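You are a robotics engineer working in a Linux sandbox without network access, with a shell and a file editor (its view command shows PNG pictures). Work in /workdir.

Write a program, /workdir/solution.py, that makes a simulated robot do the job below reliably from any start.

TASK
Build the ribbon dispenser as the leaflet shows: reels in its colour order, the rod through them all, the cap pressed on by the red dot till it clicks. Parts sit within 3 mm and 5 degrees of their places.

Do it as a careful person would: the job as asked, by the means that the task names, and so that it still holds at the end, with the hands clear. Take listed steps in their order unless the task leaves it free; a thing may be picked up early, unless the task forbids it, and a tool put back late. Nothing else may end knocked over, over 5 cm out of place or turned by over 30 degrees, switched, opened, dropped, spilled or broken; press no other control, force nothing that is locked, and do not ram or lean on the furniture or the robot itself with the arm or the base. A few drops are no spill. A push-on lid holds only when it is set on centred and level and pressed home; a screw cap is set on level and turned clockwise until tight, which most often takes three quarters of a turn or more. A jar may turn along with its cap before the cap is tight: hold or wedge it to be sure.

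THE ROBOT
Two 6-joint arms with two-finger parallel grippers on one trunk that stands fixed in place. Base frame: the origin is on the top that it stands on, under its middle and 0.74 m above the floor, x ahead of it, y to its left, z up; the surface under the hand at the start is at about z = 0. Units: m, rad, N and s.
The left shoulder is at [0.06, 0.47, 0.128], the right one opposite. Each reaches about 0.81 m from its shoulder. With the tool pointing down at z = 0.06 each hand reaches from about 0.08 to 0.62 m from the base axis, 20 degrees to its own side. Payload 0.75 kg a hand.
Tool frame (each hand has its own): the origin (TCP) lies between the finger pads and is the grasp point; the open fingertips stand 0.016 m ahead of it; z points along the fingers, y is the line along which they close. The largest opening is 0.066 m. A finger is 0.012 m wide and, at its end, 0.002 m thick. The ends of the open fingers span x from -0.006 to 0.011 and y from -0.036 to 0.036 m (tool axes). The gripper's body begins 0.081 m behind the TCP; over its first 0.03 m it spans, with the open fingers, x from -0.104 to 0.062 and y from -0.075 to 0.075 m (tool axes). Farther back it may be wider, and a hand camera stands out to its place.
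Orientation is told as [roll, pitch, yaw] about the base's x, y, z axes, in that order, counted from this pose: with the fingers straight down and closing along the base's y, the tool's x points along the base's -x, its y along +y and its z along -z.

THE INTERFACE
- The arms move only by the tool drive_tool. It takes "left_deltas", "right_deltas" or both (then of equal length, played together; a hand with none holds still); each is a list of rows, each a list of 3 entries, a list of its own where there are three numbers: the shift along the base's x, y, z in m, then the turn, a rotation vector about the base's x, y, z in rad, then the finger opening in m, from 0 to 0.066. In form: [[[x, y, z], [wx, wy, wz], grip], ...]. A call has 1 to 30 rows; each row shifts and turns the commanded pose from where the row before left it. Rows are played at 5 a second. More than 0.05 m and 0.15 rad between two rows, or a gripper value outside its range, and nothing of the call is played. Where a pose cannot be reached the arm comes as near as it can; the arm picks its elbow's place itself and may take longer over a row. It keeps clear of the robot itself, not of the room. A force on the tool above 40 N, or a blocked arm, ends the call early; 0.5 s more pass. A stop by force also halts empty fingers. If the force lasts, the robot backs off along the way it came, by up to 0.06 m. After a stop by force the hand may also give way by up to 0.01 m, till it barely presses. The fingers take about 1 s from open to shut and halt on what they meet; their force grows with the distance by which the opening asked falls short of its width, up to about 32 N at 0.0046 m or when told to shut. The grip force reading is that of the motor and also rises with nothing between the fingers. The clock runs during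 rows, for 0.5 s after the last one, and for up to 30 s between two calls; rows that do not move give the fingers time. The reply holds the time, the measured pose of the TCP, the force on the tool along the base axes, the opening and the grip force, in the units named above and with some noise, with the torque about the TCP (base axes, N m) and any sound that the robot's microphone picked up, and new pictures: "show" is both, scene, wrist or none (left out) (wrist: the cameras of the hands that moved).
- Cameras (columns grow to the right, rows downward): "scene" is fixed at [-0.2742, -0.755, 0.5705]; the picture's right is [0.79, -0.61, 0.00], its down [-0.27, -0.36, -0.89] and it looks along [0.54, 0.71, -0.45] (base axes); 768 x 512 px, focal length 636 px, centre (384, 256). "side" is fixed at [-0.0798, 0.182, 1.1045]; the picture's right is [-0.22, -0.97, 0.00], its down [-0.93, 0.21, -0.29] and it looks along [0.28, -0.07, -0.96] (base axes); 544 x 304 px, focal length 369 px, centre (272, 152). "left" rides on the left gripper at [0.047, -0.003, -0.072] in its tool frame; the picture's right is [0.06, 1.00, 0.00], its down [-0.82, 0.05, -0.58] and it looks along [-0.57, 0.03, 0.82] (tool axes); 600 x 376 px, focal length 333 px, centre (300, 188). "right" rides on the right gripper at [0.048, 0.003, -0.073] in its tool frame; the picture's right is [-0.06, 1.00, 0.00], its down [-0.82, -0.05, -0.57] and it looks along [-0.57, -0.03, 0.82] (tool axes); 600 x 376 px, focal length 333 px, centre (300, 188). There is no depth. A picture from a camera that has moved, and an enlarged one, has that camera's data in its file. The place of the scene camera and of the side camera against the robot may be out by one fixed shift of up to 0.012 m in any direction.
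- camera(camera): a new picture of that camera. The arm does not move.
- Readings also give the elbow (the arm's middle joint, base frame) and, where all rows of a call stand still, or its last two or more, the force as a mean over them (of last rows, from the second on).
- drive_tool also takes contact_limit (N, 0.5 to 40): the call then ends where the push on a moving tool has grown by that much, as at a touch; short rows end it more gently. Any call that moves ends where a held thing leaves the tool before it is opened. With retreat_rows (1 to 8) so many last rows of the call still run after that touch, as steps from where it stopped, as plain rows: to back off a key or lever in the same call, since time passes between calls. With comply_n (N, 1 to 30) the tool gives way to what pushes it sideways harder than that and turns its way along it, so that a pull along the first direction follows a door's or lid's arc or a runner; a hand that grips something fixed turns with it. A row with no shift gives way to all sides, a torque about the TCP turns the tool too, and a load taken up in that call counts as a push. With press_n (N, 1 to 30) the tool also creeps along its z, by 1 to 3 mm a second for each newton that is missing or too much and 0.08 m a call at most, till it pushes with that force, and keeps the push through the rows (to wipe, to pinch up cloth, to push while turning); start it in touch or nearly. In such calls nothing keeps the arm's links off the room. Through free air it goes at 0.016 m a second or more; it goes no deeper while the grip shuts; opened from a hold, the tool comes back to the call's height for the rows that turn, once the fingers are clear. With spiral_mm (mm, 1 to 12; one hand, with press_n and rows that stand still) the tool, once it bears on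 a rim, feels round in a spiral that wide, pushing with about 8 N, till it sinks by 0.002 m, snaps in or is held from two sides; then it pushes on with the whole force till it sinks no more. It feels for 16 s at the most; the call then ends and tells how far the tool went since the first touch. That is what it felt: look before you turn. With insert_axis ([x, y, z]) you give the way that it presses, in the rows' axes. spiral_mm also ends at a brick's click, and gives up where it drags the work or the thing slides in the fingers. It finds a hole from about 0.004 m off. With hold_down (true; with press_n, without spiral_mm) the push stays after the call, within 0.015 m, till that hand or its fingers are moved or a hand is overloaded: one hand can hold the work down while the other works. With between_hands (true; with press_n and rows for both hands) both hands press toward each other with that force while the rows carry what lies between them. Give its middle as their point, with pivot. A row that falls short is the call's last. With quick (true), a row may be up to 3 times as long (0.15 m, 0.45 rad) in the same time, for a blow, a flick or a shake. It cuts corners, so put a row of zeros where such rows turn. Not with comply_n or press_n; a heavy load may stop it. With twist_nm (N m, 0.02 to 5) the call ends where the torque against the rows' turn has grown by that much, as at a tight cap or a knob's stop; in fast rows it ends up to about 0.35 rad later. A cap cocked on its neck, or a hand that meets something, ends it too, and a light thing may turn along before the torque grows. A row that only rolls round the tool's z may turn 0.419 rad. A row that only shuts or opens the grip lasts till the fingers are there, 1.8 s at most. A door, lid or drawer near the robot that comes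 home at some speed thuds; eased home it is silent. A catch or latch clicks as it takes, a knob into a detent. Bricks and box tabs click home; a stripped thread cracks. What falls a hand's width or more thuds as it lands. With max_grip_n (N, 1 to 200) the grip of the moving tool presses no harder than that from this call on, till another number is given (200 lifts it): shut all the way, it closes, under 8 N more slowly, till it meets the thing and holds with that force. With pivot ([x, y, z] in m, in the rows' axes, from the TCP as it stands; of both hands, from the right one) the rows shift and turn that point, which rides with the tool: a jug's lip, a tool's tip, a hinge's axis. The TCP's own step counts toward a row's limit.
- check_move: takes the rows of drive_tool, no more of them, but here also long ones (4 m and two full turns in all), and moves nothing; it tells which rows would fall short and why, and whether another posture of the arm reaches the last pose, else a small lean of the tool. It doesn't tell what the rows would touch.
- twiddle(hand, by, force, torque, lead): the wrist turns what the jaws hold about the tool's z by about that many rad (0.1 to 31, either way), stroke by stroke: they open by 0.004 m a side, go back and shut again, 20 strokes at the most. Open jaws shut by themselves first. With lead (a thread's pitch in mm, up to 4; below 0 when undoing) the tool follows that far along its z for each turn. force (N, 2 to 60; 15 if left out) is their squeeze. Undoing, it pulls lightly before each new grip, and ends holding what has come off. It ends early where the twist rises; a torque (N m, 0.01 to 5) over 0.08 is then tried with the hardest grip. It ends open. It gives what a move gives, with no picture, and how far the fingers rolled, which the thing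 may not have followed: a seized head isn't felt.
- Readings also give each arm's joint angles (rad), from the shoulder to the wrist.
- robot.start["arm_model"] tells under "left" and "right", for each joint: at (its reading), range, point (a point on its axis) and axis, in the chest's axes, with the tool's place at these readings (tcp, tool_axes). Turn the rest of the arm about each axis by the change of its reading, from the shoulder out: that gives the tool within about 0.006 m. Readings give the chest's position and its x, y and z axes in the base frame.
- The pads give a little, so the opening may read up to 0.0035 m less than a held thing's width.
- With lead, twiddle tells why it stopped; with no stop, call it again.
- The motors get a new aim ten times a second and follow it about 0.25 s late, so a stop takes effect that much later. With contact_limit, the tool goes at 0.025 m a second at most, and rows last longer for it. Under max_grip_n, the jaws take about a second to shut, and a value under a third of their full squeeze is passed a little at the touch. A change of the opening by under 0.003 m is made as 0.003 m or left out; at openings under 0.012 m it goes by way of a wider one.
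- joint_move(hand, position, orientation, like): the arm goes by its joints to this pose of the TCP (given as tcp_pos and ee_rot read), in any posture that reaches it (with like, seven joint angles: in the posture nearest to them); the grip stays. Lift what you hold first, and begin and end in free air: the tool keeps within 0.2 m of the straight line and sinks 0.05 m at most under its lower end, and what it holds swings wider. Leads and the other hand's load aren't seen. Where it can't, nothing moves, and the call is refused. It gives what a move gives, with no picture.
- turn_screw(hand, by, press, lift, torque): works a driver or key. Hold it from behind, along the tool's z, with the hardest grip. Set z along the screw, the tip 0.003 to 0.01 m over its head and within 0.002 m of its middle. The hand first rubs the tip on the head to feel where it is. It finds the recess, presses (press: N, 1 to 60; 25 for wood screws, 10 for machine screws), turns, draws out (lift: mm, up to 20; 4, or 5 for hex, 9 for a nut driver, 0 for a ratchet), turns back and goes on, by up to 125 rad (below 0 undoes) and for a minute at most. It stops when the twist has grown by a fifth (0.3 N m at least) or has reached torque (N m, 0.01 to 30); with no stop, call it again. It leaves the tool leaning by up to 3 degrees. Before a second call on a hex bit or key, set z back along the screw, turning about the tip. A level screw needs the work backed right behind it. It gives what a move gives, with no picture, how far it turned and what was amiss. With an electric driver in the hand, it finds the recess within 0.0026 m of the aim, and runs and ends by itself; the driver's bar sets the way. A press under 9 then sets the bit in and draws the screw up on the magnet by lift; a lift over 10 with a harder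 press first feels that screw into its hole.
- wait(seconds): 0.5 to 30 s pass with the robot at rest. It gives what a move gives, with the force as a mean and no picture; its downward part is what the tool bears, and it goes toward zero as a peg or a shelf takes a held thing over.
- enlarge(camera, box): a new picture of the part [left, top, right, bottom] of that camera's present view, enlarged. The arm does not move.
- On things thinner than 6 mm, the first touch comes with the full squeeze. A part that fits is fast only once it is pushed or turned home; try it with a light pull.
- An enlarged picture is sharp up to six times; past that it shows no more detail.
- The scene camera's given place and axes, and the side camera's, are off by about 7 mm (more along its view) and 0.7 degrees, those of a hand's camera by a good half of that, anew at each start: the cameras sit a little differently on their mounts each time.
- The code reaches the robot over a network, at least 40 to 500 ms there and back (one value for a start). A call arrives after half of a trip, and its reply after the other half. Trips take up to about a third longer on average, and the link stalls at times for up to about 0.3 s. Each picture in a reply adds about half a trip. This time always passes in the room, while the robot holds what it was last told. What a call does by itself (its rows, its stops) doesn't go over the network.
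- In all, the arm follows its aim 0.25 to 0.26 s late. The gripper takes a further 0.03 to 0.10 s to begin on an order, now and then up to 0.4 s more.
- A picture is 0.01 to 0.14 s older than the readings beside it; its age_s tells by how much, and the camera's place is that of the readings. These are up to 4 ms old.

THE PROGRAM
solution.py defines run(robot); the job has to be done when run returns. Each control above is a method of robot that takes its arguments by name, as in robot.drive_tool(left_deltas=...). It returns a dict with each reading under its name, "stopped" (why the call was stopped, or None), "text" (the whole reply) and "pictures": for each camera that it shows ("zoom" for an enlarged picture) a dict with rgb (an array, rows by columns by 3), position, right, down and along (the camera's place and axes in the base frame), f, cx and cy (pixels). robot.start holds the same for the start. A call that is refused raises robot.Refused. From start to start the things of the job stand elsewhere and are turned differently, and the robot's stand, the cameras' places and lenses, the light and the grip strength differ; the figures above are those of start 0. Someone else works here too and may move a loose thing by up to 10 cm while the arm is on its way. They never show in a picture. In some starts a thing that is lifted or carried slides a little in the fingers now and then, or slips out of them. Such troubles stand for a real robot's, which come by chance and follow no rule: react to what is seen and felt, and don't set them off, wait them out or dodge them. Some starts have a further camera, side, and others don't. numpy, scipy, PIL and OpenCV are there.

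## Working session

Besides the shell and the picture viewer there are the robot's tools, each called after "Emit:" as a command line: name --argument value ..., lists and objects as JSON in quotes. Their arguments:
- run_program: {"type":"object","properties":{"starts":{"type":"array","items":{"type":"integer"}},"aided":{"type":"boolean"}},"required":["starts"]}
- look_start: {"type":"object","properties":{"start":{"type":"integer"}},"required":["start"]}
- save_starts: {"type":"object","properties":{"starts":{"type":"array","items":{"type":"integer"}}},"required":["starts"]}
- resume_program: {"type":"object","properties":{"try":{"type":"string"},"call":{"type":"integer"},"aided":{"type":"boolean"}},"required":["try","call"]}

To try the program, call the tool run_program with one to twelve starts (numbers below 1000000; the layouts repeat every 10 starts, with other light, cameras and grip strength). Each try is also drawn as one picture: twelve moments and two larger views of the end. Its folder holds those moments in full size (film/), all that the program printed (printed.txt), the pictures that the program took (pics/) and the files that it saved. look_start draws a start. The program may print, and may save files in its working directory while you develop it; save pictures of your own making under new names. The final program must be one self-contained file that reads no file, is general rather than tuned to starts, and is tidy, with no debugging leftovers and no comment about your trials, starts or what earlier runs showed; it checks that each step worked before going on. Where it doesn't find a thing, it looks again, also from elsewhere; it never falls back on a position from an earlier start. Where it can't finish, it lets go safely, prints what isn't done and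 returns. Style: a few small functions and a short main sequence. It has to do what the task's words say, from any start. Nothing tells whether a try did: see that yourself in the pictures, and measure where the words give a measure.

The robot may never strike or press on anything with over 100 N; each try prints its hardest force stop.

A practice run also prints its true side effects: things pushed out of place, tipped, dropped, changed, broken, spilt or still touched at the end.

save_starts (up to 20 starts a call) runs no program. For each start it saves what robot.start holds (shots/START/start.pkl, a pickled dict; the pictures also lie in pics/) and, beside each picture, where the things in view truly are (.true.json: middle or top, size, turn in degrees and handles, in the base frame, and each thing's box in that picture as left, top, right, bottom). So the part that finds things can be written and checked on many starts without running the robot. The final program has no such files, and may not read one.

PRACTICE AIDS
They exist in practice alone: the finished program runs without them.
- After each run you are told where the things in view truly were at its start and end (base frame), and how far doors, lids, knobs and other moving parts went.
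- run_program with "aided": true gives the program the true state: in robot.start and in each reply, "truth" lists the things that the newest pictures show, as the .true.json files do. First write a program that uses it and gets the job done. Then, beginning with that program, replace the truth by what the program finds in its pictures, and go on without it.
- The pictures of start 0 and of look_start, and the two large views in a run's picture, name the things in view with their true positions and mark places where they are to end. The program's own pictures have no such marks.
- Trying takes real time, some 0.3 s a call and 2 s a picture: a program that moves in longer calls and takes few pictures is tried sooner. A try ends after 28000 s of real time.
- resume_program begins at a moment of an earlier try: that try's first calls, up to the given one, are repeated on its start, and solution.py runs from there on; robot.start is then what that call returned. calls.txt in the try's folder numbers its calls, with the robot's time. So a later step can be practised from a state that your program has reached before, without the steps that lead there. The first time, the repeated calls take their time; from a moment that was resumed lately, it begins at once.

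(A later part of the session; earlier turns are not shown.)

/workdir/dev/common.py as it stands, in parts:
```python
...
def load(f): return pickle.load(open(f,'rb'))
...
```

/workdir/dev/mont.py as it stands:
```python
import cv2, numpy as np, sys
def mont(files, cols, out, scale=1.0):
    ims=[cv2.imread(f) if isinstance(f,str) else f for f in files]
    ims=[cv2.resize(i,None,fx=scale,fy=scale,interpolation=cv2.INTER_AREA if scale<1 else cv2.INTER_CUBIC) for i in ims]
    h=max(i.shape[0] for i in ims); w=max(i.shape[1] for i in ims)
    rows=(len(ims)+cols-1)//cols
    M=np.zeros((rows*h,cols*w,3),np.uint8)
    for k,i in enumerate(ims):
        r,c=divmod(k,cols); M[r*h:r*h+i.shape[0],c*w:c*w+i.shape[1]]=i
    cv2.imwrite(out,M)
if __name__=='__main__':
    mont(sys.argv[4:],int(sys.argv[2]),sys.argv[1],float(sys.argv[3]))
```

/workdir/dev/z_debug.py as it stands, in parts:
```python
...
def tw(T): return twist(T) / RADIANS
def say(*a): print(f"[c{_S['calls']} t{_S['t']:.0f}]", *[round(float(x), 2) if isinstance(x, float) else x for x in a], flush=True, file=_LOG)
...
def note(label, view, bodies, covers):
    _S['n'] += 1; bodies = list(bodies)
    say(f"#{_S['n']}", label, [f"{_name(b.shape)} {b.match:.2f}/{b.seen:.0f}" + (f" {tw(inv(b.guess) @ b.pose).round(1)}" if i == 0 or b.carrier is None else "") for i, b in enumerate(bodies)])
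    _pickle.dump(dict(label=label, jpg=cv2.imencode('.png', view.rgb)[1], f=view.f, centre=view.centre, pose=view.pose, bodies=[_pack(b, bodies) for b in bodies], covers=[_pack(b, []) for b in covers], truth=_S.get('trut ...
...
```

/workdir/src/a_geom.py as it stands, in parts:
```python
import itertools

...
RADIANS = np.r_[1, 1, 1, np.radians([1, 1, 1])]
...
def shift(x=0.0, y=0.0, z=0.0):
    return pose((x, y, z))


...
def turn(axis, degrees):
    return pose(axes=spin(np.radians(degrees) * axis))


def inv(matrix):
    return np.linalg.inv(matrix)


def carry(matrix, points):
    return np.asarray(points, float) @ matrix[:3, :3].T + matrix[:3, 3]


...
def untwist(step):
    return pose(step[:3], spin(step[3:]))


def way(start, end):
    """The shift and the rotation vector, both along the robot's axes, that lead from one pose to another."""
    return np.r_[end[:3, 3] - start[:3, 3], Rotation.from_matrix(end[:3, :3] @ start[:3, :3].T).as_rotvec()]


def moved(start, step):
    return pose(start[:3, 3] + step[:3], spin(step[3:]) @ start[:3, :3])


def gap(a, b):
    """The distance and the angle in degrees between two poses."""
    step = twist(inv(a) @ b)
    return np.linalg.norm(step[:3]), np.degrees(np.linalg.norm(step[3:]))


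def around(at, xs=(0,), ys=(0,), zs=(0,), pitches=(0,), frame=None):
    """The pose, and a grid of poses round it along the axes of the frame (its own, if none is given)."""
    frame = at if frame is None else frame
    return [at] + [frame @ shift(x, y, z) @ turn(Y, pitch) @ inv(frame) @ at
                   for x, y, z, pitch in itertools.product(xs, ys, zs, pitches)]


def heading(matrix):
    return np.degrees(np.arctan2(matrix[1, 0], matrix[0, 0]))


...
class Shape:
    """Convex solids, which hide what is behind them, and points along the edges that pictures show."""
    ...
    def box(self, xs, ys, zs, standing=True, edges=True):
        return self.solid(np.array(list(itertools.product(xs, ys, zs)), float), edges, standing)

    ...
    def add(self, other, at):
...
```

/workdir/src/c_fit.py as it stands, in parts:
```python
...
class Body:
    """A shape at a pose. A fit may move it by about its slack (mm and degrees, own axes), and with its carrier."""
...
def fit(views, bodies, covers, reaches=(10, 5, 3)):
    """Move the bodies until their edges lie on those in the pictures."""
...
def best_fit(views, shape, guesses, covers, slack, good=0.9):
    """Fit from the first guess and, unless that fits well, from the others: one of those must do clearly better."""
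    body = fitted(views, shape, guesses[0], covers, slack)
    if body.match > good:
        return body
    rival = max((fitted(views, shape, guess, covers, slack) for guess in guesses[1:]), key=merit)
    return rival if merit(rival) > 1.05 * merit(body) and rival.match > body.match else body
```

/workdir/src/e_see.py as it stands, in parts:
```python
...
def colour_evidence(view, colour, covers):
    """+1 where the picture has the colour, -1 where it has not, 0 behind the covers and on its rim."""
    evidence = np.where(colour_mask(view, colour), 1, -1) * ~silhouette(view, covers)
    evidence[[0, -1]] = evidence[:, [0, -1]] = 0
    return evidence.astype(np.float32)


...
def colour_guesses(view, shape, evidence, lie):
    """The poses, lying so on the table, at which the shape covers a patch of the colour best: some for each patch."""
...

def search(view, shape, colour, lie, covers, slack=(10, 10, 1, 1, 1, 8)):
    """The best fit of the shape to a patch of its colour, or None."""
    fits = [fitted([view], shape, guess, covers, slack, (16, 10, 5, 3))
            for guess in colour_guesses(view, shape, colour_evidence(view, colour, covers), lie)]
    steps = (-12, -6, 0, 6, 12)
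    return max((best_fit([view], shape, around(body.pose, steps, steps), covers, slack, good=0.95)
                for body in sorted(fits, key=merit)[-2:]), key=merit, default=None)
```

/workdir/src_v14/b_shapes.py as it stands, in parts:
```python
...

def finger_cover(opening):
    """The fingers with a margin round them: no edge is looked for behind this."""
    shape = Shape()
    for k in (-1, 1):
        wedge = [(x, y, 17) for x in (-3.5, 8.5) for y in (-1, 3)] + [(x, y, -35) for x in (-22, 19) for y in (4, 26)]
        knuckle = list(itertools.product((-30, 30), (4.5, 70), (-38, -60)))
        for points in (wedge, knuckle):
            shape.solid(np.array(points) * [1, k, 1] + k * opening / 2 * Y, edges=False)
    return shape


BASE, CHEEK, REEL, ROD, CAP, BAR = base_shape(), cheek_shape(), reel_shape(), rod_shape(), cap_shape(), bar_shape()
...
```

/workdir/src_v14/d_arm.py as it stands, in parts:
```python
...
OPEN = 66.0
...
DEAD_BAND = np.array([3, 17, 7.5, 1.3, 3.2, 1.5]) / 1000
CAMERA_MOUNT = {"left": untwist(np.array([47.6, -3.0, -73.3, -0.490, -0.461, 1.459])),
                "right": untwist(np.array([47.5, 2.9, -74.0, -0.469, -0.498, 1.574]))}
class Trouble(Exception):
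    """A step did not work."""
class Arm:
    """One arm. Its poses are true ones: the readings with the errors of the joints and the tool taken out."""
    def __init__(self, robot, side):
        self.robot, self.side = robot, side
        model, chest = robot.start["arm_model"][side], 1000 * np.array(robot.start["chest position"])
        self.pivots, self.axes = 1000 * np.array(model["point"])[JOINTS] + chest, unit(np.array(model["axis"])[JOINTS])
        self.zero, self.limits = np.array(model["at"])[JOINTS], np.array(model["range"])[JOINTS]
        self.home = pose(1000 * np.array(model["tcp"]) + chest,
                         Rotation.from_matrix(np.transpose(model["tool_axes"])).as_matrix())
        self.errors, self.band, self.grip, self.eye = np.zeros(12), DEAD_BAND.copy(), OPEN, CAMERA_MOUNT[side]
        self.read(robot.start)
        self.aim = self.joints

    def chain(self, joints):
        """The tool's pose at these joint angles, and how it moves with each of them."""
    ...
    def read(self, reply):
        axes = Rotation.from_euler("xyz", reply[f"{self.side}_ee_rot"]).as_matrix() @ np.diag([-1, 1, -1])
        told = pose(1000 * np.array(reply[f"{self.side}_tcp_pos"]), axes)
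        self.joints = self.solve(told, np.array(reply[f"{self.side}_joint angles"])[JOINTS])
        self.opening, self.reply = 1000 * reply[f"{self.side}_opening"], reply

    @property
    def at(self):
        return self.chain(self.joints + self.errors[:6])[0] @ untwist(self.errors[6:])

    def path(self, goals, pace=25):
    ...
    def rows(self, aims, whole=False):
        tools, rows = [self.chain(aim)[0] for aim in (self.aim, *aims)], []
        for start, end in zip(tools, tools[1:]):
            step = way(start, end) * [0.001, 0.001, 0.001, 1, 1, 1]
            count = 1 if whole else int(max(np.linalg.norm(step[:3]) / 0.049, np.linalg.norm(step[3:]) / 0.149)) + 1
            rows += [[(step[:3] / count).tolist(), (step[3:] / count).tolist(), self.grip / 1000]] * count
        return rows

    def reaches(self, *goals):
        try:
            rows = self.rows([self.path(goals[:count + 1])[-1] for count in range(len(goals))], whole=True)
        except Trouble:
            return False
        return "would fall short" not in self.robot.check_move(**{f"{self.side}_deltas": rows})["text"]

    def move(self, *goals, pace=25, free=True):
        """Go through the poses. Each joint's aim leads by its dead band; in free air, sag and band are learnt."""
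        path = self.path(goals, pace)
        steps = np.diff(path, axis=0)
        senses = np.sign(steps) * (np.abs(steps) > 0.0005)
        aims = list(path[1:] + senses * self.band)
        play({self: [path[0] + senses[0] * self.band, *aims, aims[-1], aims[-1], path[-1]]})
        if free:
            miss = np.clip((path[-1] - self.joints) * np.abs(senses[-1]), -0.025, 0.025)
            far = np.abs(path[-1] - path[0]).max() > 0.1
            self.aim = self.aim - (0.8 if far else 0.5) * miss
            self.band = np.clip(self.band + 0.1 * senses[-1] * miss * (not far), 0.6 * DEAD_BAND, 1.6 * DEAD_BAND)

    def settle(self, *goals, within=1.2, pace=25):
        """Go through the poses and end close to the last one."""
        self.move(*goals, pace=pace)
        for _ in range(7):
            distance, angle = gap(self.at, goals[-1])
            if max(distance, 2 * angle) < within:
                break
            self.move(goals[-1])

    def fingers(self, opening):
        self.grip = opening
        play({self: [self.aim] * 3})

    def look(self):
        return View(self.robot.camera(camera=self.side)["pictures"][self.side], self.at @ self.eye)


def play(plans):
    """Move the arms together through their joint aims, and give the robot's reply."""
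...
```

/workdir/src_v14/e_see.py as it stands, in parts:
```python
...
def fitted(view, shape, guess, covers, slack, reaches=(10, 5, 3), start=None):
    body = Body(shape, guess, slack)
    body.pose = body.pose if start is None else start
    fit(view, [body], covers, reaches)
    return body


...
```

```bash
cd /workdir; grep -h "<<" runs/014_*/printed.txt runs/014_*/log.txt 2>/dev/null | cut -c1-160 | sort | uniq -c | sort -rn | head -20; cd dev; cat > t_force.py <<'E'
from common import *
F=[]
for f in sorted(glob.glob('/workdir/runs/%s_*/moves.pkl'%sys.argv[1])):
    M=load(f)
    for m in M:
        if m['kw'].get('free',True): F.append((np.linalg.norm(m['force']),f[-20:-10],m['side'],m['call'],m['at'][:3,3].round(),m['force']))
a=np.array([f[0] for f in F]); print(len(a),np.percentile(a,[50,90,97,99,99.5]))
for f in sorted(F,key=lambda f:-f[0])[:25]: print(f)
E
python3 t_force.py 014; grep -h "press\|heard" ../runs/014_start24/*.txt | cut -c1-200 | head -30
```

```text
      1 [c97 t184]   << drive_tool {'stopped': 'stopped in row 5 (right hand): the force on the tool passed its limit at 41 N (the readings are from after the stop); th
      1 [c319 t565]   << drive_tool {'stopped': 'stopped in row 4 (right hand): the force on the tool passed its limit at 50 N (the readings are from after the stop); t
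      1 [c315 t520]   << drive_tool {'heard': 'snap'}
      1 [c297 t637]   << drive_tool {'stopped': 'stopped in row 5 (right hand): the force on the tool passed its limit at 55 N (the readings are from after the stop); t
      1 [c239 t414]   << drive_tool {'stopped': 'stopped in row 5 (left hand): the force on the tool passed its limit at 40 N (the readings are from after the stop); th
      1 [c141 t257]   << drive_tool {'stopped': 'stopped in row 5 (left hand): the force on the tool passed its limit at 42 N (the readings are from after the stop); th
      1 [c118 t221]   << drive_tool {'stopped': 'stopped in row 6 (left hand): the force on the tool passed its limit at 40 N (the readings are from after the stop); th
1312 [ 3.78  9.19 16.31 22.73 25.36]
(np.float64(32.49630748254331), '14_start25', 'left', 139, array([236., -94.,  99.]), [6.3, -9.6, 30.4])
(np.float64(31.89608126400483), '14_start25', 'left', 140, array([236., -93.,  99.]), [2.4, 0.6, 31.8])
(np.float64(27.718225051398942), '14_start29', 'left', 117, array([199.,   4.,  90.]), [-2.3, 2.6, 27.5])
(np.float64(27.578614903580636), '14_start25', 'left', 138, array([236., -93.,  98.]), [5.1, -8.9, 25.6])
(np.float64(26.495471311150514), '14_start23', 'right', 82, array([142.,  13.,  55.]), [-1.2, 1.9, 26.4])
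(np.float64(26.02998271224935), '14_start23', 'right', 96, array([142.,  12.,  44.]), [0.6, -3.4, 25.8])
(np.float64(25.407479213806315), '14_start23', 'right', 81, array([141.,  12.,  57.]), [-5.3, -6.8, 23.9])
(np.float64(25.32153233909828), '14_start23', 'right', 76, array([141.,  15.,  64.]), [-1.0, 0.3, 25.3])
(np.float64(24.70647688360281), '14_start23', 'right', 95, array([142.,  11.,  44.]), [-1.6, -5.2, 24.1])
(np.float64(24.402663789021066), '14_start23', 'right', 94, array([142.,  12.,  44.]), [2.9, -1.2, 24.2])
(np.float64(24.341939117498423), '14_start26', 'right', 43, array([174., 148.,  75.]), [4.6, 23.9, -0.4])
(np.float64(23.931569108606315), '14_start23', 'right', 75, array([140.,  15.,  64.]), [-2.2, -1.2, 23.8])
(np.float64(23.11211803362037), '14_start29', 'right', 43, array([222., 141.,  75.]), [6.2, 22.2, 1.7])
(np.float64(22.78815481779953), '14_start23', 'right', 74, array([140.,  15.,  65.]), [-2.0, 0.1, 22.7])
(np.float64(22.24544897276744), '14_start23', 'right', 71, array([141.,  15.,  66.]), [-0.2, 3.9, 21.9])
(np.float64(21.93855054464629), '14_start23', 'right', 70, array([141.,  15.,  66.]), [-0.5, 1.2, 21.9])
(np.float64(21.878985351245152), '14_start28', 'left', 236, array([ 27., 267.,  26.]), [-7.8, -2.4, 20.3])
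(np.float64(21.444812892632104), '14_start29', 'left', 116, array([197.,  -1.,  96.]), [-4.0, 7.2, 19.8])
(np.float64(20.484384296336565), '14_start26', 'right', 47, array([173., 147.,  68.]), [4.4, 20.0, 0.5])
(np.float64(19.61504524593303), '14_start23', 'right', 73, array([140.,  15.,  65.]), [-2.7, -4.5, 18.9])
(np.float64(19.39226649981894), '14_start28', 'left', 237, array([ 28., 268.,  26.]), [-3.4, -2.7, 18.9])
(np.float64(19.308547330133358), '14_start29', 'right', 47, array([225., 141.,  68.]), [6.9, 18.0, 1.1])
(np.float64(18.81488772222678), '14_start21', 'left', 114, array([ 186., -147.,   63.]), [-4.6, 17.8, -4.0])
(np.float64(18.805318396666404), '14_start23', 'right', 93, array([142.,  11.,  44.]), [-0.8, -3.8, 18.4])
(np.float64(18.729922583929707), '14_start25', 'left', 137, array([236., -92.,  99.]), [0.1, 9.4, 16.2])
[c306 t511] press [ 0.78  0.47  0.36  0.04 -0.37 -0.26] [ 9.58 -0.69  0.19  0.47 -0.03 -0.14] [-7.54  0.26 -0.82] [ 5.55 -4.14 -1.91]
[c307 t512] press [ 1.2   0.45  0.57  0.03 -0.43 -0.32] [ 8.22 -1.    0.59  0.48  0.08 -0.14] [-2.93  0.33  2.8 ] [ 7.1  -5.23 -2.11]
[c308 t513] press [ 1.27  0.32  0.47  0.03 -0.42 -0.32] [ 7.52 -0.9   1.19  0.47  0.08 -0.14] [-4.17 -0.34  2.19] [ 7.5  -5.66 -2.11]
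[c309 t514] press [ 2.61  0.15  0.52 -0.14 -0.54 -0.29] [ 5.78 -0.81  0.96  0.4  -0.25  0.4 ] [-14.6    0.38  -0.33] [ 7.68 -6.45 -1.12]
[c310 t515] press [ 2.98  0.19  0.54 -0.42 -0.37 -0.31] [ 5.12 -0.61 -0.23  0.18 -0.32 -0.13] [-18.63  -0.19  -0.64] [10.62 -6.72  1.39]
[c311 t516] press [ 3.09  0.37  0.39 -0.25 -0.25 -0.22] [ 5.14 -0.37 -0.16  0.28 -0.45 -0.27] [-23.     1.61   2.36] [11.92 -6.58  1.59]
[c312 t517] press [ 3.09  0.55  0.32 -0.13  0.1  -0.1 ] [ 5.7  -0.06  0.04  0.16 -0.73 -0.12] [-25.57   1.74   4.45] [14.1  -8.37  0.39]
[c313 t518] press [ 3.36  0.56  0.25  0.15  0.27 -0.16] [ 5.71  0.27  0.13  0.27 -0.73 -0.09] [-30.8    2.03   6.84] [14.4  -5.24  2.2 ]
[c314 t520] press [ 3.55  0.48  0.16  0.15  0.26 -0.28] [ 5.65  0.64  0.01  0.38 -0.86 -0.11] [-24.69   0.49  11.45] [14.05 -4.31  3.61]
[c315 t520]   << drive_tool {'heard': 'snap'}
[c315 t520] press [ 6.07  0.33 -0.43  0.03 -0.2  -0.39] [ 5.1   0.88  0.05  0.28 -0.49  0.02] [-22.15   0.26  11.65] [12.47 -1.56  6.72]
[c316 t522] press [ 6.18  0.32 -0.61  0.03 -0.31 -0.39] [ 5.15  0.76 -0.05  0.28 -0.44  0.02] [-27.51   0.82  10.04] [16.39 -3.47  9.42]
[c317 t522] press [ 6.41  0.39 -0.8  -0.08 -0.31 -0.18] [ 5.06  0.79 -0.05  0.28 -0.44  0.02] [-30.87   1.1    8.14] [19.68 -4.33  7.52]
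[c318 t523] press [ 7.73  0.66 -1.09 -0.08 -0.3  -0.01] [ 5.07  0.8  -0.06  0.28 -0.45 -0.27] [-38.37   0.09  10.12] [24.56 -3.7   7.13]
[c320 t525] pressed [ 4.73  0.51 -0.93  0.18 -0.21  0.02] [ 2.    0.34 -0.3   0.66  0.44 -0.04]
```

```bash
cd /workdir; python3 - <<'E'
import re
p='src/d_arm.py'; s=open(p).read()
s=s.replace('''        self.errors, self.band, self.grip, self.eye = np.zeros(12), DEAD_BAND.copy(), OPEN, CAMERA_MOUNT[side]
        self.read(robot.start)
''','''        self.errors, self.sag, self.band = np.zeros(12), np.zeros(6), DEAD_BAND.copy()
        self.grip, self.eye, self.mounted, self.clicked = OPEN, CAMERA_MOUNT[side], False, False
        self.read(robot.start)
''')
s=s.replace('''        self.opening, self.reply = 1000 * reply[f"{self.side}_opening"], reply

    @property
    def at(self):
        return self.chain(self.joints + self.errors[:6])[0] @ untwist(self.errors[6:])
''','''        self.opening, self.force = 1000 * reply[f"{self.side}_opening"], np.array(reply[f"{self.side}_force"])
        self.clicked |= any(sound in str(reply.get("heard")) for sound in ("snap", "click"))

    def tool(self, joints):
        return self.chain(joints + self.errors[:6])[0] @ untwist(self.errors[6:])

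    @property
    def at(self):
        return self.tool(self.joints)
''')
a=s.index('    def move(self'); b=s.index('    def fingers(self')
s=s[:a]+'''    def move(self, *goals, pace=25, free=True):
        """Go through the poses. Each joint's aim leads by its dead band; in free air, sag and band are learnt."""
        path = self.path(goals, pace)
        steps = np.diff(path, axis=0)
        senses = np.sign(steps) * (np.abs(steps) > 0.0005)
        aims = list(path[1:] + senses * self.band)
        play({self: np.array([path[0] + senses[0] * self.band, *aims, aims[-1], aims[-1], path[-1]]) + self.sag})
        if free:
            miss = np.clip((path[-1] - self.joints) * np.abs(senses[-1]), -0.025, 0.025)
            far = np.abs(path[-1] - path[0]).max() > 0.1
            self.sag = self.sag + (0.8 if far else 0.5) * miss
            self.band = np.clip(self.band + 0.1 * senses[-1] * miss * (not far), 0.6 * DEAD_BAND, 1.6 * DEAD_BAND)

    def settle(self, *goals, within=1.2, pace=25):
        """Go through the poses and end close to the last one, unless something is in the way."""
        sag = self.sag
        self.move(*goals, pace=pace)
        for _ in range(7):
            distance, angle = gap(self.at, goals[-1])
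            if self.force[2] > 16 and distance > 2:
                self.sag = sag
                raise Trouble(f"the {self.side} hand met something")
            if max(distance, 2 * angle) < within:
                break
            self.move(goals[-1])

    def relax(self):
        play({self: [self.joints + self.sag] * 3})

'''+s[b:]
s=s.replace("rows = self.rows([self.path(goals[:count + 1])[-1] for count in range(len(goals))], whole=True)",
 "rows = self.rows([self.path(goals[:count + 1])[-1] + self.sag for count in range(len(goals))], whole=True)")
open(p,'w').write(s)

p='src/b_shapes.py'; s=open(p).read()
s=s.replace('''def finger_cover(opening):
    """The fingers with a margin round them: no edge is looked for behind this."""
    shape = Shape()
''','''def hand_cover(opening):
    """The hand with a margin round it: no edge is looked for behind this."""
    shape = Shape().box((-106, 64), (-77, 77), (-250, -79), edges=False)
''')
open(p,'w').write(s)

p='src/e_see.py'; s=open(p).read()
a=s.index('def search(')
s=s[:a]+'''def search(view, shape, colour, lies, covers, slack=(10, 10, 1, 1, 1, 8)):
    """The best fit of the shape to a patch of its colour that is not one of the covers, or None."""
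    def new(bodies):
        return [body for body in bodies if all(gap(body.pose, cover.pose)[0] > 20 for cover in covers)]

    evidence, steps = colour_evidence(view, colour, covers), (-12, -6, 0, 6, 12)
    rough = new(fitted([view], shape, guess, covers, slack, (16, 10, 5, 3))
                for lie in lies for guess in colour_guesses(view, shape, evidence, lie))
    return max(new(best_fit([view], shape, around(body.pose, steps, steps), covers, slack, good=0.95)
                   for body in sorted(rough, key=merit)[-2:]), key=merit, default=None)
'''
open(p,'w').write(s)
E
cat > src/f_bench.py <<'E'


# ---------------------------------------------------------------- what is where

REEL_ORDER = ("red", "yellow", "green", "blue")
AXIS = shift(0, 10, 48.5)
ARM_DOUBT = np.r_[[0.03] * 6, 1, 1, 1, 0.01, 0.01, 0.01]
SHAFT_HOLD, KNOB_HOLD = (52, 0, 6), (-15, 0, 0)


@dataclass(eq=False)
class Part:
    """A part of the kit. It lies loose at a pose, is in a hand, or is on the base at a pose in the base's frame."""

    name: str
    shape: Shape
    colour: str
    heights: tuple      # of its origin: on its rest, and on the bare table
    width: float        # between the fingers
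    holds: list         # the tool's place on it, its lean and its roll round the part, the best first
    seat: np.ndarray    # its place in the base's frame
    play: tuple         # how freely it lies there
    clear: tuple        # the offset from the seat at which it is clear of everything
    pose = on_base = in_hand = hand = taken = None


def kit():
    def holds(place, leans, roll=0):
        return [(place, lean, roll) for lean in leans]

    cheeks = [Part("cheek", CHEEK, "pale", (49, 41), 56, holds((0, 0, -3), (20, 25, 30, 15, 35, 10, 0)),
                   AXIS @ shift(x), (0.5, 0.3, 0.5, 0.5, 1, 0.5), (x / 40, 0, 35)) for x in (-80, 80)]
    reel_holds = holds((0, 0, 3), (20, 25, 15, 30)) + holds((0, 0, 10), (15, 5, -10), -28) + holds((0, 0, 3), (10, 0))
    reels = [Part(f"{colour} reel", REEL, colour, (38, 28), 55, reel_holds,
                  AXIS @ shift(x), (2, 0.5, 0.5, 1, 1.5, 1.5), (-6 * int(x / 60), 0, 70))
             for colour, x in zip(REEL_ORDER, (-60, -20, 20, 60))]
    rod = Part("rod", ROD, "dark", (24, 11), 8, holds(SHAFT_HOLD, (15, 10, 20, 5, 0, -5)),
               AXIS @ shift(-86), (3, 1, 1.5, 1, 1, 0.7), (-222, 0, 0))
    cap = Part("cap", CAP, "red", (20, 11), 22, holds((4, 0, 10), (20, 15, 10, 5, 0, -5, -10)),
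               AXIS @ shift(99), (3, 1, 1, 1, 2, 2), (35, 0, 0))
    bar = Part("guide bar", BAR, "dark", (24, 6), 18, holds((0, 0, 12.5), (5, 0, 10, -5, 15, -10)),
               shift(0, -39, 27), (0.7, 0.7, 3, 2, 2, 0.5), (0, -4, 45))
    return cheeks, reels, rod, cap, bar


class Bench:
    def __init__(self, robot):
        self.left, self.right = Arm(robot, "left"), Arm(robot, "right")
        self.cheeks, self.reels, self.rod, self.cap, self.bar = kit()
        self.parts = [*self.cheeks, *self.reels, self.rod, self.cap, self.bar]
        self.base = self.level = self.helper = None
        self.doubt = np.diag(np.r_[ARM_DOUBT, ARM_DOUBT, 100, 100, 1] ** 2)

    def where(self, part):
        if part.hand:
            return part.hand.at @ part.in_hand
        return part.pose if part.on_base is None else self.base @ part.on_base

    def placed(self):
        return [part for part in self.parts if part.on_base is not None]

    def assembly(self):
        """The base and what is on it, as one shape."""
        shape = Shape().add(BASE, pose())
        for part in self.placed():
            shape.add(part.shape, part.on_base)
        return shape

    def covers(self, but=()):
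        """Everything known that may hide something from a camera."""
        bodies = [Body(part.shape, self.where(part)) for part in self.parts
                  if part not in but and self.where(part) is not None]
        bodies += [Body(BASE, self.base)] if self.base is not None and BASE not in but else []
        return [Body(hand_cover(arm.opening), arm.at) for arm in (self.left, self.right)] + bodies

    def learn(self, arm, seen):
        """The base lies flat and mostly stays put: what a sight of it says against that is an error of the arm."""
        if self.level is None:
            self.level = shift(*seen.pose[:2, 3]) @ turn(Z, heading(seen.pose))
        tool, slopes = arm.at, np.zeros((6, 27))
        own = np.hstack([arm.chain(arm.joints + arm.errors[:6])[1], np.kron(np.eye(2), tool[:3, :3])])
        own[:3] += np.cross(own[3:].T, seen.pose[:3, 3] - tool[:3, 3]).T
        slopes[:, np.arange(12) + 12 * (arm is self.right)], slopes[[0, 1, 5], [24, 25, 26]] = -own, 1
        to_base = np.kron(np.eye(2), self.level[:3, :3].T)
        slopes, miss = to_base @ slopes, to_base @ way(self.level, seen.pose)
        noise = np.diag((2 * seen.doubt) ** 2 + (RADIANS * [0.4, 0.4, 0.4, 0.15, 0.15, 0.15]) ** 2)
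        for push in ([0.3, 0.3, 0.002], [100, 100, 1]):
            doubt = self.doubt + np.diag(np.r_[np.zeros(24), push] ** 2)
            weights = np.linalg.inv(slopes @ doubt @ slopes.T + noise)
            say("   learn", arm.side, miss / RADIANS, "chi", miss @ weights @ miss)
            if miss @ weights @ miss < 25:
                gain = doubt @ slopes.T @ weights
                step, self.doubt = gain @ miss, doubt - gain @ slopes @ doubt
                self.left.errors, self.right.errors = self.left.errors + step[:12], self.right.errors + step[12:24]
                self.level = moved(self.level, np.r_[step[24:26], 0, 0, 0, step[26]])
                break
        self.base = arm.at @ inv(tool) @ seen.pose

    def sight(self, arm, slack):
        """A picture by this hand, in which the base is found; its camera's pose is given in the base's frame."""
        view, slack = arm.look(), slack * np.array([1, 1, 1, 0.3, 0.3, 0.5])
        covers = self.covers(but=[BASE, *self.placed()])
        guesses = around(self.base, (-18, -12, -6, 0, 6, 12, 18), (-12, -6, 0, 6, 12))
        whole = best_fit([view], self.assembly(), guesses, covers, slack, good=0.87)
        base = Body(BASE, whole.pose, slack)
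        bodies = [base, *(Body(part.shape, whole.pose @ part.on_base, part.play, base) for part in self.placed())]
        fit([view], bodies, covers, (5, 3))
        note(f"sight {arm.side} whole {whole.match:.2f}/{whole.seen:.0f} {tw(inv(self.base) @ base.pose).round(1)}", view, bodies, covers)
        if whole.seen > 80 and whole.match < 0.6:
            self.base = None
            raise Trouble("the base is not where it was")
        if whole.seen > 80:
            view.pose = inv(base.pose) @ view.pose
            self.learn(arm, base)
        else:
            view.pose = inv(self.base) @ view.pose
        return view

    def measure(self, part, views, guesses, slack):
        """Fit a part that is in a hand or on the base to the pictures. Tells whether they show it."""
        body = best_fit(views, part.shape, guesses, self.covers(but=[part]), slack)
        for view in views: note(f"measure {part.name} {tw(inv(guesses[0]) @ body.pose).round(1)}", view, [body], self.covers(but=[part]))
        shown = body.match > 0.6 and body.seen > 20
        if shown and part.hand:
            part.in_hand = inv(part.hand.at) @ body.pose
        elif shown:
            part.on_base = inv(self.base) @ body.pose
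        return shown

    def watch(self, arm, slack=2.0):
        """See where the base is, and how the part in this hand sits in it; the helper adds a second picture."""
        views = [self.sight(hand, slack) for hand in (self.helper, arm) if hand]
        for view in views:
            view.pose = self.base @ view.pose
        for part in (part for part in self.parts if part.hand is arm):
            size = np.linalg.norm(carry(part.in_hand, part.shape.dots[:, :3]), axis=1).max()
            slips = around(self.where(part), (-5, 0, 5), (0,), (-4, 0, 4, 8), np.arange(-2, 3) * 280 / size, arm.at)
            self.measure(part, views, slips, (2, 0.7, 2, 1.5, 3, 1.5))
        return views
E
sed -i 's/^import itertools$/import itertools\nfrom dataclasses import dataclass/' src/a_geom.py
```

```text
(no output)
```

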